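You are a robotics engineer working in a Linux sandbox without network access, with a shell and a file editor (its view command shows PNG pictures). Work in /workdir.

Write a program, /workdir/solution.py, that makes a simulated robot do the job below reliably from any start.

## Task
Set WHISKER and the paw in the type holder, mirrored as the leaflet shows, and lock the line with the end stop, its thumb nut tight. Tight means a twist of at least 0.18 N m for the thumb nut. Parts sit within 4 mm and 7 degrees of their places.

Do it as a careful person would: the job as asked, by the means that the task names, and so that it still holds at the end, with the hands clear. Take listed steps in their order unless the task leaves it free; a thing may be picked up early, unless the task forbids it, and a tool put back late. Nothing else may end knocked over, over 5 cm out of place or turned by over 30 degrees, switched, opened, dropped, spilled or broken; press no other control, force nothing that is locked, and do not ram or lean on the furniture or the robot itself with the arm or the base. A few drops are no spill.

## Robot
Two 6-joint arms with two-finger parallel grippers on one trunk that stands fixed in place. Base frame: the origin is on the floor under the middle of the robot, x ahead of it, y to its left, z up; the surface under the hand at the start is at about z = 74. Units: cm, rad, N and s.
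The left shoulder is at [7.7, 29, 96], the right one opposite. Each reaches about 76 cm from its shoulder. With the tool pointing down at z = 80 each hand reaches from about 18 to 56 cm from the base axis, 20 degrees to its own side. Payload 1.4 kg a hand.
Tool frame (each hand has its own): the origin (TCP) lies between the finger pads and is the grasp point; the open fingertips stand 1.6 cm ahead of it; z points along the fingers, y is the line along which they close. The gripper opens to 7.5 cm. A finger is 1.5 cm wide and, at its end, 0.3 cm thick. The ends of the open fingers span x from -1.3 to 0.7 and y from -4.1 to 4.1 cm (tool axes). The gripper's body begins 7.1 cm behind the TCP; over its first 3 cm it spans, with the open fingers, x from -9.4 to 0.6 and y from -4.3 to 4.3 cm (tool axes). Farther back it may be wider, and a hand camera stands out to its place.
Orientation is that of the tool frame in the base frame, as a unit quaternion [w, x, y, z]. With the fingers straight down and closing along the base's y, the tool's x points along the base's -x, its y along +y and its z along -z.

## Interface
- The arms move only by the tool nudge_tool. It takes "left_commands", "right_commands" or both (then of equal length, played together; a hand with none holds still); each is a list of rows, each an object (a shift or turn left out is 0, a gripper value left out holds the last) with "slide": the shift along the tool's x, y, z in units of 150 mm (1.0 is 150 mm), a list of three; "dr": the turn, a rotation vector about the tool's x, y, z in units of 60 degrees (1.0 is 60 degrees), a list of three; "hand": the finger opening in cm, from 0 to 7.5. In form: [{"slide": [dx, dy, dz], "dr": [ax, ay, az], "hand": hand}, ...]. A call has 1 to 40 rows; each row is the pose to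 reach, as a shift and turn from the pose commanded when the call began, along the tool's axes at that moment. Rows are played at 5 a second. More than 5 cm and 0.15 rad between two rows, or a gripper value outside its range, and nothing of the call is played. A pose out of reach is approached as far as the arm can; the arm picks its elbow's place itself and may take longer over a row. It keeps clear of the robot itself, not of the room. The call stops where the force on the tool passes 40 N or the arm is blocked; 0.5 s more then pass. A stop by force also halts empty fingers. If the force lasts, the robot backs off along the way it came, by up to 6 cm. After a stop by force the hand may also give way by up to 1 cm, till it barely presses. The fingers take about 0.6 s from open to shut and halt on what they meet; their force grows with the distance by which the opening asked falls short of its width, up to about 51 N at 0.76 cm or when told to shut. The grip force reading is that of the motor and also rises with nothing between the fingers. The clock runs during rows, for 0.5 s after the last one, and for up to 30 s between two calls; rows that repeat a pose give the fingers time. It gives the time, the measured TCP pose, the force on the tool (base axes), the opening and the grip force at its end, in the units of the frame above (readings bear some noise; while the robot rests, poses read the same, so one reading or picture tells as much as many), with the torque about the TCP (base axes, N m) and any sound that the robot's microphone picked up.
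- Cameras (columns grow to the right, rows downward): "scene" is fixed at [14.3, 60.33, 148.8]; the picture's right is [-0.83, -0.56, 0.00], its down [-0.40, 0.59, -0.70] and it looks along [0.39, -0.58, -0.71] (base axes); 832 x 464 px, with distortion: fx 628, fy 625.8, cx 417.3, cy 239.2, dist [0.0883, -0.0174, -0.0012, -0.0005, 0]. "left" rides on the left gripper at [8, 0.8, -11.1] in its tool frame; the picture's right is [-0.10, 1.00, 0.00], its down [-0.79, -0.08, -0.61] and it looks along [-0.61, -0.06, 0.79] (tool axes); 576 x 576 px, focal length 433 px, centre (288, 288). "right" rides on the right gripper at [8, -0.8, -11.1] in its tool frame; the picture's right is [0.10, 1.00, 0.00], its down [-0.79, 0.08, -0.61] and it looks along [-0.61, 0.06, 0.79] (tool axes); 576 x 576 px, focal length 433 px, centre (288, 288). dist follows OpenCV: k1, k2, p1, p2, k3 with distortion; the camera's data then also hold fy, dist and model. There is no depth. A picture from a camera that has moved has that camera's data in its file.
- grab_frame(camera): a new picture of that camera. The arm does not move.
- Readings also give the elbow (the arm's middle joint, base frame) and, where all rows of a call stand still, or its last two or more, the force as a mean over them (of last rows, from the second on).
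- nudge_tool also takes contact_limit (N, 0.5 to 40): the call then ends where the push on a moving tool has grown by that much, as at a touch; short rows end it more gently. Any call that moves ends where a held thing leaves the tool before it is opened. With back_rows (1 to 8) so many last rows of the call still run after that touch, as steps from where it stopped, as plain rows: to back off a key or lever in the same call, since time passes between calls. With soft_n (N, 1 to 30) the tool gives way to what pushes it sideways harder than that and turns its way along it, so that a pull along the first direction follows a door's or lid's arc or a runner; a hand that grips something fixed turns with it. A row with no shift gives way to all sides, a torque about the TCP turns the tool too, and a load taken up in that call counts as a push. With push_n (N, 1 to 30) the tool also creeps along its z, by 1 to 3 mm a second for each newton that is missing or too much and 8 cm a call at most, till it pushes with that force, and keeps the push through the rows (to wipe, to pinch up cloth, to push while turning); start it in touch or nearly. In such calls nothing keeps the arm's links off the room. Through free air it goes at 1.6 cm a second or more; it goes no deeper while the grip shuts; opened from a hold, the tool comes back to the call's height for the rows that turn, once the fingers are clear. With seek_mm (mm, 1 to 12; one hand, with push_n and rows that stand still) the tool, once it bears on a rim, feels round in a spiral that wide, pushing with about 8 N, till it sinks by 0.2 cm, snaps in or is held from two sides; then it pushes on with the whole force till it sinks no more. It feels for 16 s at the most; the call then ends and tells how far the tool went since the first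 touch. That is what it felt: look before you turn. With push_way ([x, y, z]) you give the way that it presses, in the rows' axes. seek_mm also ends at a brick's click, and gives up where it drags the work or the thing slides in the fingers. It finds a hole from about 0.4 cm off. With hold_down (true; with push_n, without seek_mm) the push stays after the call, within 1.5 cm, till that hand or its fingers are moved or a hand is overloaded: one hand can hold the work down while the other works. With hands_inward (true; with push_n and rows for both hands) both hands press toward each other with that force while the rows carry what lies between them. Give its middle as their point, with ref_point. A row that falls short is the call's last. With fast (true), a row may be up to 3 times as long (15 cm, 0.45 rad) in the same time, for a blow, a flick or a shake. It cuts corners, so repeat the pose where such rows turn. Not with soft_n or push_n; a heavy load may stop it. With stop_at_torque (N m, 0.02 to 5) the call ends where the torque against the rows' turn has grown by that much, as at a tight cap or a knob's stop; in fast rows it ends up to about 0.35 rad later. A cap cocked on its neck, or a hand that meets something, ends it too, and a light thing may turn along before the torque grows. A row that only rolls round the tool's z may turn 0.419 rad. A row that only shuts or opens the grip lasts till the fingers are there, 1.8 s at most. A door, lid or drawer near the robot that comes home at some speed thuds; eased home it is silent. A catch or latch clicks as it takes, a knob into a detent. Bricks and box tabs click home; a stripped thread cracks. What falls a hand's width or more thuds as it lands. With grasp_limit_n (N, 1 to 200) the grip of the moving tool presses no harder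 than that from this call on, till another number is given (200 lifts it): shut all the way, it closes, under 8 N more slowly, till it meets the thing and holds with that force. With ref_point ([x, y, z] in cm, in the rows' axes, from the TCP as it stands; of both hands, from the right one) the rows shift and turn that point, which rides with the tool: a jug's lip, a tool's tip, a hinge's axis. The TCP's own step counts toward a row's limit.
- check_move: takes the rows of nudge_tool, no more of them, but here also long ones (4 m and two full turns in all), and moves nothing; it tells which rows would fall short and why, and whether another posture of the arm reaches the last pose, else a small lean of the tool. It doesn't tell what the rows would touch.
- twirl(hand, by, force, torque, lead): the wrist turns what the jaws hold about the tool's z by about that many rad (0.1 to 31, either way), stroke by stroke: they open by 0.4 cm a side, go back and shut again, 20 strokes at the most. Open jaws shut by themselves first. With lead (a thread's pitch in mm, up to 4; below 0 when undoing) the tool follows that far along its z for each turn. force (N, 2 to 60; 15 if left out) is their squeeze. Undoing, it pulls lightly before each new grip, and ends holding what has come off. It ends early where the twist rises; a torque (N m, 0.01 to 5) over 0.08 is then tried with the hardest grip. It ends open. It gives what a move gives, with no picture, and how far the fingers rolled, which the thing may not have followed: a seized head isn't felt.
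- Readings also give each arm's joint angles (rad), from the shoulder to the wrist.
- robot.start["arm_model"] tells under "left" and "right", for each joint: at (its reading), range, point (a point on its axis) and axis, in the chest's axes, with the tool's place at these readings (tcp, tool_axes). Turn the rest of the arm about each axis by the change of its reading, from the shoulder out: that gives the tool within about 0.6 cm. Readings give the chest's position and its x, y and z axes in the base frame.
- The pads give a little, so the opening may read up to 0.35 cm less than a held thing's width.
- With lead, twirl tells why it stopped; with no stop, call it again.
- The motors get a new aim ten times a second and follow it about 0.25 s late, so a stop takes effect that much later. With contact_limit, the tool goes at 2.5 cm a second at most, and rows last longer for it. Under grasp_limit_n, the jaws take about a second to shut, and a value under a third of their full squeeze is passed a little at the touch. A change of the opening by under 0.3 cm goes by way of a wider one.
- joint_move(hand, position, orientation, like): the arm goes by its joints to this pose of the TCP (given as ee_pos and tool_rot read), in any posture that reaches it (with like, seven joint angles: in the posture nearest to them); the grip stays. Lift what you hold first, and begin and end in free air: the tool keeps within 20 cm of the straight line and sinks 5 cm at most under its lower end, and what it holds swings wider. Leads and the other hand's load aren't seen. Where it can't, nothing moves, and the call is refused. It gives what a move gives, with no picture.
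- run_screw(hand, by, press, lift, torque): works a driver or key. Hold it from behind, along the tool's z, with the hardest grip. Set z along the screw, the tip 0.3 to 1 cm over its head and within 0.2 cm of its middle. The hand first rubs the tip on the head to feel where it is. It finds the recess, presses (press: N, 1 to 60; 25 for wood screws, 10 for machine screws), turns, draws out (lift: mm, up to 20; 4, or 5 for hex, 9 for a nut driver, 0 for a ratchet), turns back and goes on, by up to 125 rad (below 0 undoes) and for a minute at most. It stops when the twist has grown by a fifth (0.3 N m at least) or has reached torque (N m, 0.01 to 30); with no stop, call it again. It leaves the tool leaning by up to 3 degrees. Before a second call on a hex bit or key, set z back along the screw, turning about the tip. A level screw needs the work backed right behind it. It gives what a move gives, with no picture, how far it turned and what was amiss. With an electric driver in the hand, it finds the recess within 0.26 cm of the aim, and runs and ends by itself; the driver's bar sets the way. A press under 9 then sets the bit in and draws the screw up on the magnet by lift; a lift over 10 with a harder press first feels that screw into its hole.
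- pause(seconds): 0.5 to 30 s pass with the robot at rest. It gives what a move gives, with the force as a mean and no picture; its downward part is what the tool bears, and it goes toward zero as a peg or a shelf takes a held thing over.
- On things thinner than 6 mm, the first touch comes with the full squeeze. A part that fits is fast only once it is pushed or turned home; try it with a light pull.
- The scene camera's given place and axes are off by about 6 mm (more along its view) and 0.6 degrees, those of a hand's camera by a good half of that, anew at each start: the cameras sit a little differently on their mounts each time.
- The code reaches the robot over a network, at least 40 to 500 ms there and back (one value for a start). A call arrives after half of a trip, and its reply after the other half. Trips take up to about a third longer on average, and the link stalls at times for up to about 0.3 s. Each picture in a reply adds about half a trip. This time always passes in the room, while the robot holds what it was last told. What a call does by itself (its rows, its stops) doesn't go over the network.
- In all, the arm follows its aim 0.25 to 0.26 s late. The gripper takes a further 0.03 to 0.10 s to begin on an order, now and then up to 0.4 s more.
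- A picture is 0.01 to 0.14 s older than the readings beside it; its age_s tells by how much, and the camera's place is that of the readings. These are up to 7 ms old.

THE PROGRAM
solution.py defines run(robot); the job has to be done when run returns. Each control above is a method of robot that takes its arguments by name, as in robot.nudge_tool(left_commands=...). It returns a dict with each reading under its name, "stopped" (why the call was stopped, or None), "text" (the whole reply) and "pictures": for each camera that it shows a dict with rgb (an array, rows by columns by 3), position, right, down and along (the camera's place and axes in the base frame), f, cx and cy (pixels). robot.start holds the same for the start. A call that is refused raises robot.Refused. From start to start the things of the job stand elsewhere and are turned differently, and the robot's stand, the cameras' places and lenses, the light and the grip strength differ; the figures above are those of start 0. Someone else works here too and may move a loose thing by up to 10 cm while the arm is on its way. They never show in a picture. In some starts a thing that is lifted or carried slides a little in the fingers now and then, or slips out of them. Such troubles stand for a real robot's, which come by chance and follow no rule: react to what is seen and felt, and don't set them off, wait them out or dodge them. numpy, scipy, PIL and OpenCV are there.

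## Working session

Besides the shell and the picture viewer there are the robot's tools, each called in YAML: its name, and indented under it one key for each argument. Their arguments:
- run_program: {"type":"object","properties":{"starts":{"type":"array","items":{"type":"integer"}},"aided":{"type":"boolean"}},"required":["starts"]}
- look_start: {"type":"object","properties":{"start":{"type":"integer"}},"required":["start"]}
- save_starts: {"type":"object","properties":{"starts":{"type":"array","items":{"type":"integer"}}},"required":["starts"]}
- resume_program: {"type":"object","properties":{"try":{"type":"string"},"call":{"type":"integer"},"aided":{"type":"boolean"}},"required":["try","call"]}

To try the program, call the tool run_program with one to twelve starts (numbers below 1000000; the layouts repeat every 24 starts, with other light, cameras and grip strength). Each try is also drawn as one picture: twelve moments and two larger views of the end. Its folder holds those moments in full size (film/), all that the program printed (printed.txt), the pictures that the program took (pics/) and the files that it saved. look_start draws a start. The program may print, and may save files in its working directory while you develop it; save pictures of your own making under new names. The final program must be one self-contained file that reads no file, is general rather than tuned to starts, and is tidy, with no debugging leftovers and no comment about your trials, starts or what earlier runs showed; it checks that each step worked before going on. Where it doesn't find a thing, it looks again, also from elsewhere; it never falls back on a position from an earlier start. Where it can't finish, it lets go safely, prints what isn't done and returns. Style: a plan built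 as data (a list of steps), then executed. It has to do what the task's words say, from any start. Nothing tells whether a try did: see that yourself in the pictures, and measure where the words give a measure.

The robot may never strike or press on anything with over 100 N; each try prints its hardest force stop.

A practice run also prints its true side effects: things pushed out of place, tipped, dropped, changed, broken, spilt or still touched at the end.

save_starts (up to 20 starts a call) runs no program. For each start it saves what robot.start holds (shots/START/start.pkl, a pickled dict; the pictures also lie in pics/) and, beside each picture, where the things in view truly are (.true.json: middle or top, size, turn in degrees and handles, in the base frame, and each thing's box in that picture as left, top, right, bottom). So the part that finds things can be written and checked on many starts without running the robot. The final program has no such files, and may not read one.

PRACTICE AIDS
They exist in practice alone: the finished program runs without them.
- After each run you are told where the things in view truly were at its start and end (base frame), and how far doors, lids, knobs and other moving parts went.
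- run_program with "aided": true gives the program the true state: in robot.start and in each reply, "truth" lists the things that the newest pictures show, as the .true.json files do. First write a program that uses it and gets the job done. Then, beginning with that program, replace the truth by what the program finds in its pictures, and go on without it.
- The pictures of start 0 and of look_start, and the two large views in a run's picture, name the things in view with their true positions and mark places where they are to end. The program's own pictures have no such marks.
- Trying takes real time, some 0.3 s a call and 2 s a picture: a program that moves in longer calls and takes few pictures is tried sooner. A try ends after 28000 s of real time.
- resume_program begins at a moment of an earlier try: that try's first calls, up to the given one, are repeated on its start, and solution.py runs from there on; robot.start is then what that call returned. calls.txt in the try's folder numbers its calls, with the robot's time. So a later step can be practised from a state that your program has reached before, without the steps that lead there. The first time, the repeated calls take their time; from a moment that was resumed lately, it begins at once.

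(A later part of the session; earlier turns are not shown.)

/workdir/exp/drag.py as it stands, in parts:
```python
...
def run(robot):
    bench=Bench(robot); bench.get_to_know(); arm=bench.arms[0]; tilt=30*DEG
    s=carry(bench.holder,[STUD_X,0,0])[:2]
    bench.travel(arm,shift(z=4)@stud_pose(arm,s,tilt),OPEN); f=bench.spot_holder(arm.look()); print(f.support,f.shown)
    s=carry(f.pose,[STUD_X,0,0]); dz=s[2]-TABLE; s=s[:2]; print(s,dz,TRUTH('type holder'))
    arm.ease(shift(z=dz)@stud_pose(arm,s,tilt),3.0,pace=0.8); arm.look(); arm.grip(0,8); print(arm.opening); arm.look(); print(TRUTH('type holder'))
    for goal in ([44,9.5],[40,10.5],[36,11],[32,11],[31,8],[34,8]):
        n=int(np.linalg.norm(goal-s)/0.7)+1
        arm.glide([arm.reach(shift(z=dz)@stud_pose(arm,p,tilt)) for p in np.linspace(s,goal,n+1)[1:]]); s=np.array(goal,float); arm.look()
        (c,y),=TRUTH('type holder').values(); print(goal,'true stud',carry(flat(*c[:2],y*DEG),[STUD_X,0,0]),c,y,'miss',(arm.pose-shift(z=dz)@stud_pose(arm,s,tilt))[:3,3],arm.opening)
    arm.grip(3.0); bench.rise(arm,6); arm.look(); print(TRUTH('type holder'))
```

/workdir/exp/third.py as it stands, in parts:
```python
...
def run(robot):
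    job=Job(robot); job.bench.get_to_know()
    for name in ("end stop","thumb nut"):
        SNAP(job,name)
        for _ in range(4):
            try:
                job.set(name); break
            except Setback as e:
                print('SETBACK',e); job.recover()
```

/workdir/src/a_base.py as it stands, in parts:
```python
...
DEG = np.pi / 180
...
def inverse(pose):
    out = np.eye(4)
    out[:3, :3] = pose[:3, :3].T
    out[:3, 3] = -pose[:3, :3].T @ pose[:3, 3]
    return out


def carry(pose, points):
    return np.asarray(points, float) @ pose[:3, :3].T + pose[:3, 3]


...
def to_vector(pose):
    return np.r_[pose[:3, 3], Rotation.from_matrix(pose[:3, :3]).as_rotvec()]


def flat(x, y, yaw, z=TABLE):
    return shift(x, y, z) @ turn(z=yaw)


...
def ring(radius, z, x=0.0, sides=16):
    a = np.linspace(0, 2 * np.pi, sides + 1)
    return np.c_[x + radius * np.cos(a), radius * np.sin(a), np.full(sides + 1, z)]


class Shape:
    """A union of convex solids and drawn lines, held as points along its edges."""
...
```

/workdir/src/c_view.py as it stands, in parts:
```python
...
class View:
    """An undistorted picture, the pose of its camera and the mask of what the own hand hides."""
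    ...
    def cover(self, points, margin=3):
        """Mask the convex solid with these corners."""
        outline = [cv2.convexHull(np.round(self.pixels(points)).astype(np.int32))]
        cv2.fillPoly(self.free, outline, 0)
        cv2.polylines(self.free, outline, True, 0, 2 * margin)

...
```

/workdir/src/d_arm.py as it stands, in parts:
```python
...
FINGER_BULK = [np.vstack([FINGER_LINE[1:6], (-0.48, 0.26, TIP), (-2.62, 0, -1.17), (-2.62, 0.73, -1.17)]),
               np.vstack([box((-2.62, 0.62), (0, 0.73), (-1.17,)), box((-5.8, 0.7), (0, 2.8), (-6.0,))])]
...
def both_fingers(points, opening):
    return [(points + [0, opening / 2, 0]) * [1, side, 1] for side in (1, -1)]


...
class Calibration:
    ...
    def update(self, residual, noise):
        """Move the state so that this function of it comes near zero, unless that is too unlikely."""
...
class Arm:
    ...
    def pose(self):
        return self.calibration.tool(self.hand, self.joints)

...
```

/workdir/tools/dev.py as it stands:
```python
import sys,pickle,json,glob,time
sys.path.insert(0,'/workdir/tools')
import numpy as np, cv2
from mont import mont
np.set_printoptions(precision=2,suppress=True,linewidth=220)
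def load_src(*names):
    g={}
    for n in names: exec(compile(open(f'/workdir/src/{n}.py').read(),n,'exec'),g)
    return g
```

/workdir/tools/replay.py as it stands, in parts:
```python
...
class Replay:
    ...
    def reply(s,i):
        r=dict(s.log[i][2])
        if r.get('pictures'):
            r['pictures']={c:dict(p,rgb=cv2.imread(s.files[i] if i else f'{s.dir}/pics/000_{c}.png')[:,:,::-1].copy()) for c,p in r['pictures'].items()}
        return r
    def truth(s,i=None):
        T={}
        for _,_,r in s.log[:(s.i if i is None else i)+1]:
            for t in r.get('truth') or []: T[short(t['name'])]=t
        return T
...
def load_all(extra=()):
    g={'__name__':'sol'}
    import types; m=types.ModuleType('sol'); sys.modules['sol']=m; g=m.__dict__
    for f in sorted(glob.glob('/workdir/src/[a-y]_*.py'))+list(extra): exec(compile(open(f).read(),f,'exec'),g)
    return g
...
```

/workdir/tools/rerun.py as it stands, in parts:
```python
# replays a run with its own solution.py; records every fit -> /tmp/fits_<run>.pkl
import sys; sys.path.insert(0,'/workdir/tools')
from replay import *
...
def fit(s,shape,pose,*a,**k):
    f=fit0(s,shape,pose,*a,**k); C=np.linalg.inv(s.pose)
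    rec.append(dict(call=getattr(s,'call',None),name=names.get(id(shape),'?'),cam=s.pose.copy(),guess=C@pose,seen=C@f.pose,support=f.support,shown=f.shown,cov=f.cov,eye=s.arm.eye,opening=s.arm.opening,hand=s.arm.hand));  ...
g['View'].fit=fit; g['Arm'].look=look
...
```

View /workdir/view/a.png

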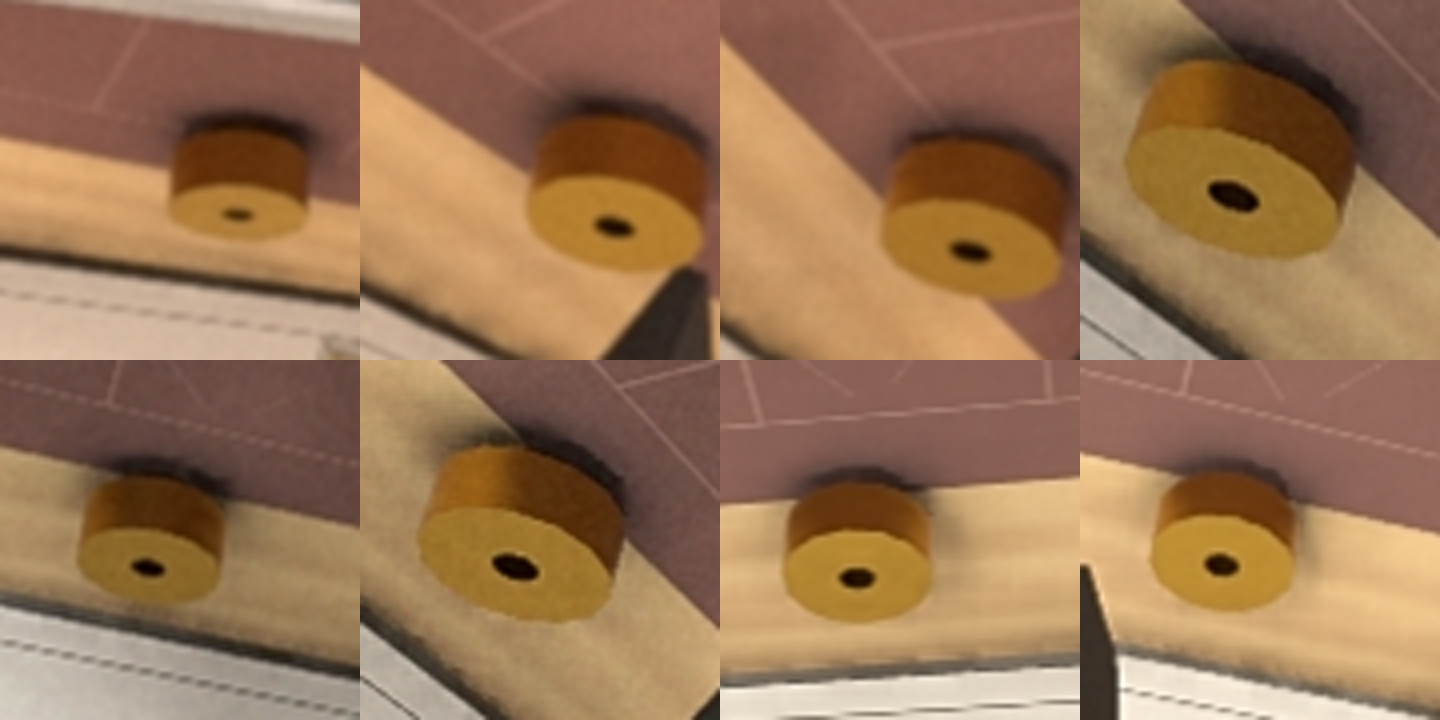

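```bash
cd /workdir && sed -i "s/names.get(id(shape),'?')/names.get(id(shape),'holder' if len(shape.planes)>4 else '?')/" tools/rerun.py && python3 tools/rerun.py 019_start21 | tail -1 && python3 - <<'E'
import sys; sys.path.insert(0,'/workdir/tools')
from replay import *
g=load_all(); globals().update({k:v for k,v in g.items() if not k.startswith('__')})
R=Replay('019_start21'); rec=pickle.load(open('/tmp/fits_019_start21.pkl','rb')); C=[]
for c in (106,108,110,112,114):
    last={r['name']:r for r in rec if r['call']==c}; r=last['thumb nut']; T=R.truth(c); h,t=T['type holder'],T['thumb nut']
    p=carry(inverse(flat(*h['centre'][:2],h['yaw']*DEG)),t['centre'])-[0,0,0.8]
    v=View(list(R.reply(c)['pictures'].values())[0],r['eye'].copy())
    for bulk in FINGER_BULK:
        for f in both_fingers(bulk,r['opening']): v.cover(f,3)
    C.append((v,r['eye']@r['seen'],r['eye']@last['holder']['seen'],p))
print(r['opening'],C[0][1][:3,3], to_vector(C[0][1])[3:]/DEG)
for rad in (1.3,1.32,1.34):
  for z0 in (0.3,0.35,0.4,0.45):
    S=Shape([np.vstack([ring(rad,z0,sides=32),ring(rad,1.6,sides=32)])],[ring(0.32,1.6)]); E=[]
    for v,X,Hh,p in C:
        f=v.fit(S,X,[0.3,0.1,0.3,0.01,0.02,1e-4],reach=10); E.append(np.r_[f.support,(inverse(Hh)@f.pose)[:3,3]-p,f.pose[:3,3],to_vector(inverse(X)@f.pose)[3:5]/DEG])
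    print(rad,z0,np.mean(E,0))
E
```

```text
 114 115
2.55 [-0.11  0.02  2.28] [  0.   179.74   0.14]
1.3 0.3 [ 0.83  0.2  -0.1  -0.1  -0.02  0.03  2.12  0.03 -0.31]
1.3 0.35 [ 0.86  0.15 -0.08 -0.04  0.04  0.03  2.06  0.03  0.12]
1.3 0.4 [ 0.89  0.09 -0.05  0.03  0.11  0.02  1.99  0.04  0.56]
1.3 0.45 [ 0.86  0.06 -0.04  0.06  0.14  0.02  1.95  0.03  0.78]
1.32 0.3 [ 0.84  0.29 -0.14 -0.24 -0.11  0.05  2.25  0.03 -0.07]
1.32 0.35 [ 0.88  0.23 -0.11 -0.17 -0.04  0.04  2.19  0.03  0.38]
1.32 0.4 [ 0.89  0.18 -0.09 -0.11  0.01  0.04  2.13  0.03  0.76]
1.32 0.45 [ 0.85  0.15 -0.08 -0.07  0.04  0.03  2.09  0.02  0.97]
1.34 0.3 [ 0.83  0.37 -0.17 -0.37 -0.2   0.06  2.39  0.03  0.17]
1.34 0.35 [ 0.87  0.32 -0.15 -0.3  -0.14  0.05  2.32  0.04  0.6 ]
1.34 0.4 [ 0.91  0.26 -0.12 -0.23 -0.07  0.05  2.25  0.04  1.04]
1.34 0.45 [ 0.86  0.23 -0.11 -0.2  -0.05  0.04  2.22  0.01  1.2 ]
```

```bash
cd /workdir && ls -la . src exp tools && wc -l src/*.py && cat src/a_base.py src/b_things.py
```

```text
.:
total 108
drwxr-xr-x 10 agent agent  4096 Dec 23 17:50 .
drwxr-xr-x 22 root  root   4096 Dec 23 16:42 ..
drwxr-xr-x  2 agent agent  4096 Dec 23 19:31 exp
drwxr-xr-x  2 agent agent  4096 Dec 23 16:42 pics
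drwxr-xr-x 34 agent agent  4096 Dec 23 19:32 runs
drwxr-xr-x 26 agent agent  4096 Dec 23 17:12 shots
-rw-r--r--  1 agent agent 67167 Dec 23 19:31 solution.py
drwxr-xr-x  2 agent agent  4096 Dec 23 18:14 src
drwxr-xr-x  3 agent agent  4096 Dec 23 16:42 start0
drwxr-xr-x  2 agent agent  4096 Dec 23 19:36 tools
drwxr-xr-x  2 agent agent  4096 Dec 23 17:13 view

exp:
total 40
drwxr-xr-x  2 agent agent 4096 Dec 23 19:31 .
drwxr-xr-x 10 agent agent 4096 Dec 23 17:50 ..
-rw-r--r--  1 agent agent  711 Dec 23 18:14 dither.py
-rw-r--r--  1 agent agent 1490 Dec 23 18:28 dither2.py
-rw-r--r--  1 agent agent 2103 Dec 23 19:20 dither3.py
-rw-r--r--  1 agent agent 1224 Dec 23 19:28 drag.py
-rw-r--r--  1 agent agent 1011 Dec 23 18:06 first.py
-rw-r--r--  1 agent agent 2165 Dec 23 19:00 second.py
-rw-r--r--  1 agent agent 1124 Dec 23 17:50 survey.py
-rw-r--r--  1 agent agent 2174 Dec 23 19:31 third.py

src:
total 84
drwxr-xr-x  2 agent agent  4096 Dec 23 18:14 .
drwxr-xr-x 10 agent agent  4096 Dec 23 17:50 ..
-rw-r--r--  1 agent agent  5388 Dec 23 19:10 a_base.py
-rw-r--r--  1 agent agent  4005 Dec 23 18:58 b_things.py
-rw-r--r--  1 agent agent  9744 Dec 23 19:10 c_view.py
-rw-r--r--  1 agent agent 11893 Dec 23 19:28 d_arm.py
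-rw-r--r--  1 agent agent  7963 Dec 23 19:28 e_find.py
-rw-r--r--  1 agent agent  8774 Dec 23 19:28 f_bench.py
-rw-r--r--  1 agent agent 14398 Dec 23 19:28 g_hands.py
-rw-r--r--  1 agent agent  2828 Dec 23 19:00 z_dev.py

tools:
total 112
drwxr-xr-x  2 agent agent 4096 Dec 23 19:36 .
drwxr-xr-x 10 agent agent 4096 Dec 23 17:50 ..
-rw-r--r--  1 agent agent  416 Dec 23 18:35 build.py
-rw-r--r--  1 agent agent  406 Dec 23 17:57 cached.py
-rw-r--r--  1 agent agent 1615 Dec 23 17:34 calib0.py
-rw-r--r--  1 agent agent  302 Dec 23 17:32 dev.py
-rw-r--r--  1 agent agent 1923 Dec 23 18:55 dims.py
-rw-r--r--  1 agent agent 1779 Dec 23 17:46 ffit.py
-rw-r--r--  1 agent agent 3230 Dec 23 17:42 gfit.py
-rw-r--r--  1 agent agent 3385 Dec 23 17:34 hfit.py
-rw-r--r--  1 agent agent 2273 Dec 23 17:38 hfit2.py
-rw-r--r--  1 agent agent 2340 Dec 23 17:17 kin.py
-rw-r--r--  1 agent agent 3518 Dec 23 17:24 kin2.py
-rw-r--r--  1 agent agent  284 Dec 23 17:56 mkcache.py
-rw-r--r--  1 agent agent  777 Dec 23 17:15 mont.py
-rw-r--r--  1 agent agent 2373 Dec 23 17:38 pfit.py
-rw-r--r--  1 agent agent 2175 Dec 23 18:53 replay.py
-rw-r--r--  1 agent agent 1249 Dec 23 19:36 rerun.py
-rw-r--r--  1 agent agent 1065 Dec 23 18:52 show.py
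-rw-r--r--  1 agent agent  932 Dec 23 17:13 summ.py
-rw-r--r--  1 agent agent 1265 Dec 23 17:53 sv.py
-rw-r--r--  1 agent agent 1100 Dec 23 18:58 t_cal.py
-rw-r--r--  1 agent agent  838 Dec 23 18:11 t_ease.py
-rw-r--r--  1 agent agent 1024 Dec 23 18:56 t_end.py
-rw-r--r--  1 agent agent 2488 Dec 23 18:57 t_hold.py
-rw-r--r--  1 agent agent 1221 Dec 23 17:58 t_parts.py
-rw-r--r--  1 agent agent 1060 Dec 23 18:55 t_rel.py
-rw-r--r--  1 agent agent 1664 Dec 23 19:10 t_spot.py
  153 src/a_base.py
   77 src/b_things.py
  189 src/c_view.py
  253 src/d_arm.py
  164 src/e_find.py
  189 src/f_bench.py
  278 src/g_hands.py
   63 src/z_dev.py
 1366 total
"""Set a line of brass type in the type holder and lock it with the end stop and the thumb nut.

Units: cm, rad, N and s. Poses are 4 x 4 matrices. The frame of a thing lies in the middle of its
underside; in the holder and in a type, x points to the closed end and y to the top of the letters.
"""
import copy
import itertools
from dataclasses import dataclass
from functools import cached_property

import cv2
import numpy as np
from scipy import ndimage
from scipy.spatial import ConvexHull
from scipy.spatial.transform import Rotation

TABLE = 74.0
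DEG = np.pi / 180
HANDS = ("left", "right")


# ---------------------------------------------------------------------------------- geometry

def turn(x=0.0, y=0.0, z=0.0):
    """The pose that is turned by this rotation vector."""
    pose = np.eye(4)
    pose[:3, :3] = cv2.Rodrigues(np.array([x, y, z], float))[0]
    return pose


def shift(x=0.0, y=0.0, z=0.0):
    pose = np.eye(4)
    pose[:3, 3] = x, y, z
    return pose


def inverse(pose):
    out = np.eye(4)
    out[:3, :3] = pose[:3, :3].T
    out[:3, 3] = -pose[:3, :3].T @ pose[:3, 3]
    return out


def carry(pose, points):
    return np.asarray(points, float) @ pose[:3, :3].T + pose[:3, 3]


def from_vector(v):
    return shift(*v[:3]) @ turn(*v[3:])


def to_vector(pose):
    return np.r_[pose[:3, 3], Rotation.from_matrix(pose[:3, :3]).as_rotvec()]


def flat(x, y, yaw, z=TABLE):
    return shift(x, y, z) @ turn(z=yaw)


def pointing(heading, tilt):
    """The fingers point down, tilted toward the heading; the hand's camera looks toward it, too."""
    return turn(z=heading) @ turn(y=np.pi - tilt)


def yaw_of(pose):
    return np.arctan2(pose[1, 0] - pose[0, 1], pose[0, 0] + pose[1, 1])


def lean_of(pose):
    return np.arccos(np.clip(pose[2, 2], -1, 1))


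def levelled(pose, z=TABLE):
    return flat(pose[0, 3], pose[1, 3], yaw_of(pose), z)


def apart(a, b):
    """The level distance between two poses."""
    return np.hypot(*(a[:2, 3] - b[:2, 3]))


def wrap(angle):
    return (angle + np.pi) % (2 * np.pi) - np.pi


def box(xs, ys, zs):
    return np.array(list(itertools.product(xs, ys, zs)), float)


def ring(radius, z, x=0.0, sides=16):
    a = np.linspace(0, 2 * np.pi, sides + 1)
    return np.c_[x + radius * np.cos(a), radius * np.sin(a), np.full(sides + 1, z)]


class Shape:
    """A union of convex solids and drawn lines, held as points along its edges."""

    def __init__(self, solids, lines=(), spacing=0.12):
        self.planes, self.corners = [], np.vstack([*solids, *lines])
        edges = []
        for points in solids:
            hull = ConvexHull(points)
            self.planes.append(np.unique(hull.equations.round(6), axis=0))
            normals = hull.equations[:, :3]
            for i, (face, others) in enumerate(zip(hull.simplices, hull.neighbors)):
                for k, j in enumerate(others):
                    if j > i and normals[i] @ normals[j] < 0.9999:
                        edges.append((*points[np.delete(face, k)], normals[i], normals[j]))
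        up = np.array([0.0, 0.0, 1.0])
        for line in lines:
            edges += [(a, b, up, -up) for a, b in zip(line, line[1:])]
        samples = []
        for a, b, n1, n2 in edges:
            length = np.linalg.norm(b - a)
            count = max(1, round(length / spacing))
            samples += [(a + (b - a) * (k + 0.5) / count, (b - a) / length, n1, n2) for k in range(count)]
        self.points, self.tangents, self.n1, self.n2 = map(np.array, zip(*samples))
        self.sharp = np.sum(self.n1 * self.n2, 1) < 0.82
        self.middle = (self.corners.min(0) + self.corners.max(0)) / 2

    def joined(self, other, pose):
        """This shape with another one that has this pose in it. The middle stays."""
        both, axes = copy.copy(self), pose[:3, :3].T
        both.planes = self.planes + [planes @ inverse(pose) for planes in other.planes]
        both.points = np.vstack([self.points, carry(pose, other.points[::2])])
        both.sharp = np.r_[self.sharp, other.sharp[::2]]
        for name in ("tangents", "n1", "n2"):
            setattr(both, name, np.vstack([getattr(self, name), getattr(other, name)[::2] @ axes]))
        return both

    def distance(self, points):
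        """About how far the nearest of these points is from the shape (all in its own frame)."""
        return min((points @ planes[:, :3].T + planes[:, 3]).max(1).min() for planes in self.planes)

    def hides(self, points, eye):
        """Which of the points this shape hides from the eye (all in its own frame)."""
        hidden = np.zeros(len(points), bool)
        for planes in self.planes:
            start = points @ planes[:, :3].T + planes[:, 3] + 0.015
            rate = (eye - points) @ planes[:, :3].T
            t = -start / np.where(np.abs(rate) < 1e-9, 1e-9, rate)
            enter = np.where(rate < 0, t, 0).max(1)
            leave = np.where(rate >= 0, t, 1).min(1)
            hidden |= np.maximum(enter, 0) < leave
        return hidden

    def seen_from(self, eye):
        """The indices of the edge points that show as an edge from there."""
        front1 = np.sum(self.n1 * (eye - self.points), 1) > 0
        front2 = np.sum(self.n2 * (eye - self.points), 1) > 0
        index = np.flatnonzero(np.where(self.sharp, front1 | front2, front1 ^ front2))
        return index[~self.hides(self.points[index], eye)]



# ---------------------------------------------------------------------------------- the things

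PLATE, RAIL_TOP, CLOSED_END, STUD_X, STUD_TOP = 1.2, 2.2, 8.29, -7.61, 4.0
DEPTH, FACE, RELIEF = 1.8, 2.1, 2.3
RAIL = np.array([(x, y, z) for x in (-9.7, 9.7)
                 for y, z in ((0.95, PLATE), (1.72, PLATE), (1.72, RAIL_TOP), (1.1, RAIL_TOP), (0.95, 2.0))])
HOLDER = Shape([np.vstack([box((-9.7, 9.7), (-3.4, 3.4), (0, 1.11)), box((-9.61, 9.61), (-3.31, 3.31), (PLATE,))]),
                RAIL, RAIL * [1, -1, 1], box((CLOSED_END, 9.7), (-0.95, 0.95), (PLATE, 2.16)),
                np.vstack([ring(r, z, STUD_X, 12) for r, z in ((0.3, PLATE), (0.3, 3.93), (0.23, STUD_TOP))])],
               spacing=0.25)

# Each type's width and the strokes of its mirrored face; a stroke of one point carries its radius.
H = 0.595
FACES = {
    "W": (2.2, [[(-0.83, H), (-0.42, -H), (0, 0.34), (0.42, -H), (0.83, H)]]),
    "H": (1.7, [[(-0.58, H), (-0.58, -H)], [(0.58, H), (0.58, -H)], [(-0.58, 0), (0.58, 0)]]),
    "I": (1.1, [[(-0.27, H), (0.27, H)], [(-0.27, -H), (0.27, -H)], [(0, H), (0, -H)]]),
    "S": (1.4, [[(-0.43, 0.39), (-0.23, H), (0.23, H), (0.43, 0.39), (0.43, 0.21), (0.23, 0.03),
                 (-0.23, -0.03), (-0.43, -0.21), (-0.43, -0.39), (-0.23, -H), (0.23, -H), (0.43, -0.39)]]),
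    "K": (1.6, [[(0.53, H), (0.53, -H)], [(0.53, -0.15), (-0.49, H)], [(0.16, 0.11), (-0.53, -H)]]),
    "E": (1.3, [[(-0.38, H), (0.38, H), (0.38, -H), (-0.38, -H)], [(0.38, 0), (-0.23, 0)]]),
    "R": (1.5, [[(0.48, -H), (0.48, H), (-0.21, H), (-0.43, 0.43), (-0.43, 0.17), (-0.21, 0), (0.48, 0)],
                [(0, 0), (-0.48, -H)]]),
    "paw": (2.0, [(0, -0.32, 0.46), (0.255, 0.56, 0.23), (-0.255, 0.56, 0.23), (0.675, 0.17, 0.23),
                  (-0.675, 0.17, 0.23)]),
}


@dataclass(eq=False)
class Part:
    """A loose part. size is that of its body, place its pose in the holder, and alike the number of
    turns about z in which it looks the same (0: any). pose is where it was last seen."""
    name: str
    size: np.ndarray
    shape: Shape
    place: np.ndarray
    alike: int = 1
    glyph: np.ndarray = None
    pose: np.ndarray = None
    lost: np.ndarray = None

    def lose(self, pose):
        """It is no longer where it was thought to be."""
        self.pose, self.lost = None, np.r_[pose[:2, 3], TABLE]


def glyph_picture(strokes):
    """The face's relief on a grid of 0.01 cm whose middle is at 200, 200."""
    picture = np.zeros((401, 401), np.uint8)
    for stroke in strokes:
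        if isinstance(stroke, tuple):
            x, y, radius = (round(100 * v) for v in stroke)
            cv2.circle(picture, (200 + x, 200 + y), radius, 1, -1)
        else:
            cv2.polylines(picture, [np.rint(200 + 100 * np.array(stroke)).astype(np.int32)], False, 1, 28)
    return picture


def make_parts():
    parts, end = {}, CLOSED_END
    for name, (width, strokes) in FACES.items():
        glyph = glyph_picture(strokes)
        lines = []
        for contour in cv2.findContours(glyph, cv2.RETR_LIST, cv2.CHAIN_APPROX_NONE)[0]:
            line = (cv2.approxPolyDP(contour, 1.5, True)[:, 0] - 200) / 100
            lines.append(np.c_[np.vstack([line, line[0]]), np.full(len(line) + 1, RELIEF)])
        shape = Shape([box((-width / 2, width / 2), (-DEPTH / 2, DEPTH / 2), (0, FACE))], lines)
        parts[name] = Part(name, np.array([width, DEPTH, FACE]), shape, shift(end - width / 2, 0, PLATE),
                           2 if name in "HIS" else 1, cv2.GaussianBlur(np.float32(glyph), (0, 0), 6))
        end -= width
    stop = Shape([box((-2.1, 2.1), (-DEPTH / 2, DEPTH / 2), (0, 1.4))], [ring(0.42, 1.4, -0.8)])
    parts["end stop"] = Part("end stop", np.array([4.2, DEPTH, 1.4]), stop, shift(STUD_X + 0.8, 0, PLATE))
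    nut = Shape([np.vstack([ring(1.34, 0, sides=32), ring(1.34, 1.6, sides=32)])], [ring(0.32, 1.6)])
    parts["thumb nut"] = Part("thumb nut", np.array([2.7, 2.7, 1.6]), nut, shift(STUD_X, 0, PLATE + 1.4), 0)
    return parts
```

```bash
cd /workdir && cat src/c_view.py src/d_arm.py
```

```text
# ---------------------------------------------------------------------------------- pictures

@dataclass
class Fit:
    """Where a thing was found, the share of its edges that is in view and of those that the picture bears
    out, and the covariance of what the picture alone tells (shift and turn about the shape's middle)."""
    pose: np.ndarray
    support: float = 0.0
    shown: float = 0.0
    cov: np.ndarray = None

    def follow(self, new, shape, drift):
        """Weigh this against a newer fit, the thing having drifted by about so much in between."""
        middle = shift(*shape.middle)
        change = to_vector(inverse(self.pose @ middle) @ new.pose @ middle)
        prior = self.cov + np.diag(drift) ** 2
        weight = np.linalg.inv(prior + new.cov)
        if change @ weight @ change > 25:
            return new
        gain = prior @ weight
        pose = self.pose @ middle @ from_vector(gain @ change) @ inverse(middle)
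        return Fit(pose, new.support, new.shown, prior - gain @ prior)


class View:
    """An undistorted picture, the pose of its camera and the mask of what the own hand hides."""

    def __init__(self, picture, pose=None):
        rgb = picture["rgb"]
        self.matrix = np.array([[picture["f"], 0, picture["cx"] - 0.5],
                                [0, picture.get("fy", picture["f"]), picture["cy"] - 0.5], [0, 0, 1]])
        if picture.get("dist") is not None:
            rgb = cv2.undistort(rgb, self.matrix, np.asarray(picture["dist"], float))
        self.rgb = rgb.astype(np.float32)
        self.tone = cv2.GaussianBlur(np.log(self.rgb + 20), (0, 0), 0.6)
        self.pose = self.given_pose(picture) if pose is None else pose
        self.free = np.ones(rgb.shape[:2], np.uint8)

    @staticmethod
    def given_pose(picture):
        pose = shift(*picture["position"])
        u, _, v = np.linalg.svd(np.c_[picture["right"], picture["down"], picture["along"]])
        pose[:3, :3] = u @ v
        return pose

    def pixels(self, points):
        p = carry(inverse(self.pose), points) @ self.matrix.T
        return p[..., :2] / np.maximum(p[..., 2:], 1e-3)

    def cover(self, points, margin=3):
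        """Mask the convex solid with these corners."""
        outline = [cv2.convexHull(np.round(self.pixels(points)).astype(np.int32))]
        cv2.fillPoly(self.free, outline, 0)
        cv2.polylines(self.free, outline, True, 0, 2 * margin)

    @staticmethod
    def sample(image, pixels, mode=cv2.INTER_LINEAR):
        pixels = pixels.astype(np.float32)
        out = cv2.remap(image, pixels.reshape(len(pixels), -1, 2), None, mode)
        return out.reshape(pixels.shape[:-1] + image.shape[2:])

    def shows(self, pixels):
        return self.sample(self.free, pixels, cv2.INTER_NEAREST) > 0

    def plan(self, pose, xs, ys):
        """The colours on a grid in the x-y plane of the pose, and where they are valid."""
        x, y = np.meshgrid(xs, ys)
        pixels = self.pixels(carry(pose, np.dstack([x, y, np.zeros_like(x)])))
        return self.sample(self.rgb, pixels), self.shows(pixels)

    def edges(self, shape, pose, index):
        """Where these edge points are in the picture, and which way their edges run there."""
        points = carry(pose, shape.points[index])
        pixels = self.pixels(points)
        along = self.pixels(points + 0.01 * shape.tangents[index] @ pose[:3, :3].T) - pixels
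        return pixels, along / (np.linalg.norm(along, axis=1, keepdims=True) + 1e-9)

    @cached_property
    def edge_maps(self):
        """For eight directions: how clearly an edge runs that way near each pixel."""
        gx, gy = (cv2.Sobel(self.tone, -1, *d, scale=1 / 8) for d in ((1, 0), (0, 1)))
        contrast = np.array([np.linalg.norm(gy * np.cos(a) - gx * np.sin(a), axis=2)
                             for a in np.arange(8, dtype=np.float32) * np.pi / 8])
        strength = (contrast - np.roll(contrast, 4, axis=0)) / (contrast + 0.08) * self.free
        return np.pad(ndimage.gaussian_filter(strength, (0, 1.2, 1.2))[:, 1:-1, 1:-1], ((0, 0), (1, 1), (1, 1)))

    def scan(self, shape, poses, slides):
        """Shift the shape in each of these poses by each of the slides; gives the pose with the most edges."""
        best = (-np.inf, None)
        for pose in poses:
            index = shape.seen_from(carry(inverse(pose), self.pose[:3, 3]))[::2]
            along = self.edges(shape, pose, index)[1]
            at = np.rint(self.pixels(carry(pose, shape.points[index]) + slides[:, None])).astype(int)
            at = np.clip(at, 0, np.array(self.free.shape[::-1]) - 1)
            ways = np.rint(np.arctan2(along[:, 1], along[:, 0]) * 8 / np.pi).astype(int) % 8
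            scores = self.edge_maps[ways, at[..., 1], at[..., 0]].mean(1)
            if scores.max() > best[0]:
                best = scores.max(), shift(*slides[scores.argmax()]) @ pose
        return best[1]

    def edge_profiles(self, shape, pose, reach, others):
        """For the visible edge points: the picture's contrast at half pixels across each edge, and how
        far the point goes across it with a small shift and turn of the shape about its middle."""
        index = shape.seen_from(carry(inverse(pose), self.pose[:3, 3]))
        possible = len(index)
        points = carry(pose, shape.points[index])
        clear = self.shows(self.pixels(points)) if possible else np.zeros(0, bool)
        for other, place in others:
            back = inverse(place)
            clear &= ~other.hides(carry(back, points), carry(back, self.pose[:3, 3]))
        index, points = index[clear], points[clear]
        if len(index) < 12:
            return None
        pixels, along = self.edges(shape, pose, index)
        across = along[:, ::-1] * [1, -1]
        slope = np.stack([np.sum((self.pixels(points + 0.01 * axis) - pixels) * across, 1) * 100
                          for axis in pose[:3, :3].T], 1)
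        jacobian = np.c_[slope, np.cross(shape.points[index] - shape.middle, slope)]
        steps = np.arange(-2 * reach - 1, 2 * reach + 2) / 2
        line = pixels[:, None] + steps[:, None] * across[:, None]
        tone = sum(self.sample(self.tone, line + k * along[:, None]) for k in (-1.0, 0.0, 1.0)) / 3
        contrast = np.linalg.norm(tone[:, 2:] - tone[:, :-2], axis=2)
        valid = self.shows(line)
        contrast[~(valid[:, 2:] & valid[:, :-2])] = 0
        return contrast, jacobian, len(index) / possible

    def fit(self, shape, pose, spread, others=(), reach=8):
        """Lay the shape's edges on those of the picture. spread: how unsure the first guess is, as
        shifts along and turns about the shape's axes."""
        spread = np.asarray(spread, float)
        start = pose

        def moved(vector):
            return start @ shift(*shape.middle) @ from_vector(vector) @ shift(*-shape.middle)

        vector = np.zeros(6)
        if reach > 2:
            found = self.edge_profiles(shape, pose, reach, others)
            if found is None:
                return Fit(pose)
            vector = self.search(*found[:2], spread, reach)
        for _ in range(3):
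            found = self.edge_profiles(shape, moved(vector), 3, others)
            if found is None:
                return Fit(pose)
            contrast, jacobian, shown = found
            peaks, weights = self.peaks(contrast)
            change, rows = np.zeros(6), np.arange(len(peaks))
            for scale in (1.2, 0.9, 0.7, 0.6):
                misses = peaks - (jacobian @ change)[:, None]
                likely = weights / (1 + (misses / scale) ** 2) ** 2
                best = likely.argmax(1)
                weighted = jacobian.T * likely[rows, best]
                change = np.linalg.solve(weighted @ jacobian + np.diag(spread ** -2),
                                         weighted @ peaks[rows, best] - vector / spread ** 2)
            vector = vector + change
        hits = (np.abs(misses[rows, best]) < 0.9) * weights[rows, best]
        cov = np.linalg.inv(weighted @ jacobian / 6 + np.diag([0.1] * 3 + [10.0] * 3))
        return Fit(moved(vector), float(hits.mean()), shown, cov)

    @staticmethod
    def search(contrast, jacobian, spread, reach):
        """A narrowing random search for the small move that puts the most contrast under the edges."""
        rng = np.random.default_rng(0)
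        keep = rng.permutation(len(contrast))[:400]
        contrast, jacobian = contrast[keep], jacobian[keep]
        strength = contrast / (contrast + 0.08)
        strength -= ndimage.gaussian_filter1d(strength, 8, axis=1, mode="nearest")
        rows = np.arange(len(keep))
        mean, cov = np.zeros(6), np.diag(spread ** 2)
        for blur in (3.0, 2.5, 2.0, 1.5, 1.0, 0.7):
            table = np.pad(ndimage.gaussian_filter1d(strength, blur, axis=1), ((0, 0), (1, 1)))
            tries = rng.multivariate_normal(mean, cov, 1500)
            columns = np.clip(np.rint(2 * (tries @ jacobian.T + reach)).astype(int) + 1, 0, table.shape[1] - 1)
            score = table[rows, columns].mean(1) - 0.001 * np.sum((tries / spread) ** 2, 1)
            best = tries[np.argsort(-score)[:40]]
            mean, cov = best[:10].mean(0), 1.3 * np.cov(best.T) + np.diag((0.02 * spread) ** 2)
        return mean

    @staticmethod
    def peaks(contrast):
        """The offsets in pixels and the weights of the contrast's maxima; elsewhere the weight is 0."""
        a, b, c = contrast[:, :-2], contrast[:, 1:-1], contrast[:, 2:]
        top = (b > a) & (b >= c) & (a > 0) & (c > 0)
        fine = np.where(top, 0.5 * (a - c) / np.minimum(a - 2 * b + c, -1e-9), 0)
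        offsets = (np.arange(b.shape[1]) - (b.shape[1] - 1) / 2 + fine) / 2
        return offsets, top * b ** 2 / (b ** 2 + 0.04 ** 2)



# ---------------------------------------------------------------------------------- the arms

SHOULDER = np.array([6.0, 30.0, 96.0])
LINKS = np.array([26.4, 25.225, 7.4])
SHOULDER_OFFSET, ELBOW_BEND = 2.0, -1.811
WRIST_TO_TCP = np.array([4.4, 0.0, 16.63])
LOWEST = np.array([-2.58, -1.535, 0.45, -1.535, 0.035, -2.059])
HIGHEST = np.array([3.01, 2.059, 3.054, 1.535, 3.106, 2.059])
DROOP = np.array([0.0, -0.005, -0.003, 0.0, 0.0, 0.0])
MIRROR = np.diag([1.0, -1.0, 1.0, 1.0])
OPEN, TIP = 7.5, 1.55

# One finger in the tool's axes, with its pad at y = 0: the outline that the camera sees, and its bulk.
FINGER_LINE = np.array([(-3.83, 0, -3.0), (-1.49, 0, 0.54), (-0.48, 0, TIP), (0.6, 0, TIP), (0.6, 0.26, TIP),
                        (0.62, 0.73, -1.17), (0.65, 1.88, -4.0)])
FINGER_BULK = [np.vstack([FINGER_LINE[1:6], (-0.48, 0.26, TIP), (-2.62, 0, -1.17), (-2.62, 0.73, -1.17)]),
               np.vstack([box((-2.62, 0.62), (0, 0.73), (-1.17,)), box((-5.8, 0.7), (0, 2.8), (-6.0,))])]
FINGER_POINTS = Shape(FINGER_BULK, spacing=0.4).points
BODY_POINTS = np.vstack([Shape([box((-9.4, 0.6), (-4.5, 4.5), (-12, -7))], spacing=2).points,
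                         *[ring(np.sqrt(2.4 ** 2 - z ** 2), z - 12, 8.7, 8) for z in (-2.3, -1.3, 0, 1.3, 2.3)]])


def both_fingers(points, opening):
    return [(points + [0, opening / 2, 0]) * [1, side, 1] for side in (1, -1)]


def link_angles(q):
    return np.cumsum(q[1:4]) + [-np.pi / 2, ELBOW_BEND, -np.pi / 2]


def tremble(q):
    """How far the commands have to swing from row to row to just keep each joint from sticking."""
    return np.array([0.017, 0.009 + 0.001 * LINKS @ np.cos(link_angles(q)), -0.028, 0.025, 0.028, 0.027])


def forward(hand, q):
    """The tool's pose at these six joint angles."""
    a = link_angles(q)
    wrist = shift(SHOULDER_OFFSET + LINKS @ np.cos(a), 0, -LINKS @ np.sin(a))
    pose = (shift(*SHOULDER) @ turn(z=-q[0]) @ wrist @ turn(y=a[2] - np.pi / 2) @ turn(x=q[4] - np.pi / 2)
            @ pointing(q[5], 0) @ shift(*WRIST_TO_TCP))
    return pose if hand == "left" else MIRROR @ pose @ MIRROR


def backward(hand, pose):
    """The joint angles for this pose of the tool, or None if it is too far."""
    if hand == "right":
        pose = MIRROR @ pose @ MIRROR
    wrist = carry(pose, -WRIST_TO_TCP) - SHOULDER
    q0 = -np.arctan2(wrist[1], wrist[0])
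    r = (turn(z=q0) @ pose)[:3, :3] * [-1, 1, -1]
    pitch, roll, spin = np.arctan2(r[0, 2], r[2, 2]), -np.arcsin(r[1, 2]), np.arctan2(r[1, 0], r[1, 1])
    u = np.hypot(*wrist[:2]) - SHOULDER_OFFSET + LINKS[2] * np.sin(pitch)
    v = -wrist[2] - LINKS[2] * np.cos(pitch)
    cosine = (u * u + v * v - LINKS[0] ** 2 - LINKS[1] ** 2) / (2 * LINKS[0] * LINKS[1])
    if abs(cosine) > 1:
        return None
    bend = np.arccos(cosine)
    q1 = np.arctan2(v, u) - np.arctan2(LINKS[1] * np.sin(bend), LINKS[0] + LINKS[1] * cosine) + np.pi / 2
    q2 = bend - ELBOW_BEND - np.pi / 2
    return np.array([q0, q1, q2, pitch + np.pi - q1 - q2, roll + np.pi / 2, spin])


def read_pose(reading, hand):
    w, x, y, z = reading[hand + "_tool_rot"]
    return shift(*reading[hand + "_ee_pos"]) @ turn(*Rotation.from_quat([x, y, z, w]).as_rotvec())


class Setback(Exception):
    """A step didn't work as meant; it may be tried again."""


class Calibration:
    """A Kalman filter over how each arm is off its readings (joint offsets, sag and the seat of the
    tool) and where the holder lies, which serves as the landmark."""
    ARM_DOUBT = np.r_[np.array([1, 2.5, 2, 2, 1.5, 2]) * DEG, np.full(3, DEG), np.full(3, 0.2), np.full(3, 0.5 * DEG)]

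    def __init__(self):
        self.state = np.zeros(33)
        self.cov = np.diag(np.r_[self.ARM_DOUBT, self.ARM_DOUBT, 10, 10, 1] ** 2)
        for hand in HANDS:
            q = backward("left", shift(40, 18, 84) @ pointing(0, 0))
            self.update(lambda state: (self.tool(hand, q, state) - forward(hand, q))[:3, 3], 0.6 ** 2 * np.eye(3))

    def tool(self, hand, q, state=None):
        """Where the tool truly is at these readings."""
        flaws = (self.state if state is None else state)[15 * HANDS.index(hand):][:15]
        load = np.cumsum((np.cos(link_angles(q)) * [0.8, 0.55, 0.12])[::-1])[::-1]
        return forward(hand, q + flaws[:6] + np.r_[0, load * flaws[6:9], 0, 0]) @ from_vector(flaws[9:])

    @property
    def holder(self):
        return flat(*self.state[30:])

    def loosen_holder(self, cm, rad, pose=None):
        self.cov[30:, 30:] += np.diag([cm, cm, rad]) ** 2
        if pose is not None:
            self.state[30:] = *pose[:2, 3], yaw_of(pose)

    def update(self, residual, noise):
        """Move the state so that this function of it comes near zero, unless that is too unlikely."""
        state = self.state
        for _ in range(2):
            now = residual(state)
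            slope = np.array([residual(state + 1e-4 * step) - now for step in np.eye(len(state))]).T / 1e-4
            surprise = now + slope @ (self.state - state)
            weight = np.linalg.inv(slope @ self.cov @ slope.T + noise)
            gain = self.cov @ slope.T @ weight
            state = self.state - gain @ surprise
        if surprise @ weight @ surprise > 28:
            return False
        self.state, self.cov = state, self.cov - gain @ slope @ self.cov
        return True

    def see_holder(self, view, fit):
        """Learn from a sight of the holder. If it doesn't agree with the last, the holder was moved."""
        seen = inverse(view.pose) @ fit.pose @ shift(*HOLDER.middle)

        def residual(state):
            middle = flat(*state[30:]) @ shift(*HOLDER.middle)
            return to_vector(inverse(middle) @ self.tool(view.arm.hand, view.joints, state) @ view.arm.eye @ seen)

        far = 0.009 * np.linalg.norm(seen[:3, 3])
        noise = fit.cov + np.diag([far] * 3 + [0.5 * DEG] * 3) ** 2
        if self.update(residual, noise):
            return True
        before = self.state.copy(), self.cov.copy()
        self.loosen_holder(10, 1, fit.pose)
        if self.update(residual, noise):
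            return True
        self.state, self.cov = before
        return False


class Arm:
    """One arm with its hand and camera. Poses are true ones, as far as the calibration knows."""

    def __init__(self, robot, hand, calibration):
        self.robot, self.hand, self.calibration = robot, hand, calibration
        self.side = 1 if hand == "left" else -1
        self.shoulder = SHOULDER * [1, self.side, 1]
        self.take(robot.start)
        self.aim = self.joints
        self.droop = DROOP
        self.mount = inverse(read_pose(robot.start, hand)) @ View.given_pose(robot.start["pictures"][hand])
        self.eye = self.mount

    def take(self, reading):
        self.reading = reading
        self.joints = backward(self.hand, read_pose(reading, self.hand))
        self.opening = reading[self.hand + "_grip_width"]

    @property
    def pose(self):
        return self.calibration.tool(self.hand, self.joints)

    def bearing(self, point):
        return np.arctan2(*(point - self.shoulder)[1::-1])

    def solve(self, pose, margin=0.08):
        """The readings at which the tool has this pose, or None if the arm can't take it."""
        nominal = pose
        for _ in range(3):
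            q = backward(self.hand, nominal)
            if q is None:
                return None
            nominal = nominal @ inverse(self.calibration.tool(self.hand, q)) @ pose
        return q if np.all((q > LOWEST + margin) & (q < HIGHEST - margin)) else None

    def play(self, path, opening=None, fast=False, **options):
        """Command these joint angles one after the other. False if the arm was stopped."""
        rows = []
        for q in path:
            last = rows[-1] if rows else self.aim
            step = to_vector(inverse(forward(self.hand, last)) @ forward(self.hand, q))
            count = int(max(np.linalg.norm(step[:3]) / 4.5, np.linalg.norm(step[3:]) / 0.135) / (1 + 2 * fast)) + 1
            rows += list(np.linspace(last, q, count + 1)[1:])
        for first in range(0, len(rows), 40):
            back, commands = inverse(forward(self.hand, self.aim)), []
            for q in rows[first:first + 40]:
                step = to_vector(back @ forward(self.hand, q))
                commands.append({"slide": list(step[:3] / 15), "dr": list(step[3:] / (60 * DEG))})
                if opening is not None:
                    commands[-1]["hand"] = float(np.clip(opening, 0, OPEN))
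            self.take(self.robot.nudge_tool(**{self.hand + "_commands": commands}, fast=fast, **options))
            self.aim = q
            if self.reading["stopped"] or "out of reach" in self.reading["text"]:
                self.aim = self.joints
                return False
        return True

    def line(self, q):
        """Steps at an easy pace from the last command to these readings."""
        reach = np.linalg.norm((forward(self.hand, q) - forward(self.hand, self.aim))[:3, 3])
        count = int(max(reach / 2.5, np.abs(q - self.aim).max() / 0.1)) + 1
        return np.linspace(self.aim, q + self.droop, count + 1)[1:]

    def move(self, pose, opening=None):
        """A short plain move. Friction leaves the tool up to a centimetre behind."""
        return self.play(self.line(self.reach(pose)), opening)

    def ease(self, pose, opening=None, pace=0.4, free=True):
        """A short exact move. pace: cm a row. In free air the arm's droop is learnt, too."""
        q = self.reach(pose)
        count = int(np.linalg.norm((pose - self.pose)[:3, 3]) / pace) + 1
        self.glide(np.linspace(self.aim - self.droop, q, count + 1)[1:], opening, 1.6 if free else 1.35)
        if free:
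            self.droop = np.clip(self.droop + 0.3 * (q - self.joints), DROOP - 0.01, DROOP + 0.01)

    def glide(self, path, opening=None, vigour=1.35):
        """Follow these readings with trembling commands: the joints don't stick, and the arm gives way
        like a spring of about 3 N a cm."""
        strength = vigour * np.r_[np.ones(len(path) + 5), 0.8, 0.55, 0]
        path = np.vstack([path, np.tile(path[-1], (8, 1))])
        swing = strength * (-1) ** np.arange(len(path))[::-1]
        if not self.play([q + self.droop + k * tremble(q) for q, k in zip(path, swing)], opening, fast=True):
            raise Setback(f"the {self.hand} arm was stopped")

    def reach(self, pose):
        q = self.solve(pose, 0.02)
        if q is None:
            raise Setback(f"the {self.hand} arm can't reach a pose")
        return q

    def grip(self, opening, force=200):
        return self.play([self.aim], opening, grasp_limit_n=force)

    def look(self):
        picture = self.robot.grab_frame(camera=self.hand)["pictures"][self.hand]
        view = View(picture)
        view.arm, view.joints = self, backward(self.hand, view.pose @ inverse(self.mount))
        view.pose = self.eye
        for bulk in FINGER_BULK:
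            for finger in both_fingers(bulk, self.opening):
                view.cover(finger, 14 if self.eye is self.mount else 3)
        view.cover(box((-9.4, 0.7), (-8, 8), (-9, -6.1)), 8)
        self.aim_view(view)
        return view

    def aim_view(self, view):
        view.pose = self.calibration.tool(self.hand, view.joints) @ self.eye

    def find_fingers(self, views):
        """Learn how the camera sits from where the open fingers show in its pictures."""
        fingers, offsets = Shape([], both_fingers(FINGER_LINE, self.opening)), []
        for view in views:
            bare = copy.copy(view)
            bare.pose, bare.free = self.mount, np.ones_like(view.free)
            fit = bare.fit(fingers, np.eye(4), [0.3, 0.3, 0.3, 1e-4, 1e-4, 1e-4], reach=26)
            offsets.append(bare.fit(fingers, fit.pose, [0.1, 0.1, 0.2, 1e-4, 1e-4, 1e-4], reach=4).pose[:3, 3])
        self.eye = shift(*-np.median(offsets, axis=0)) @ self.mount
```

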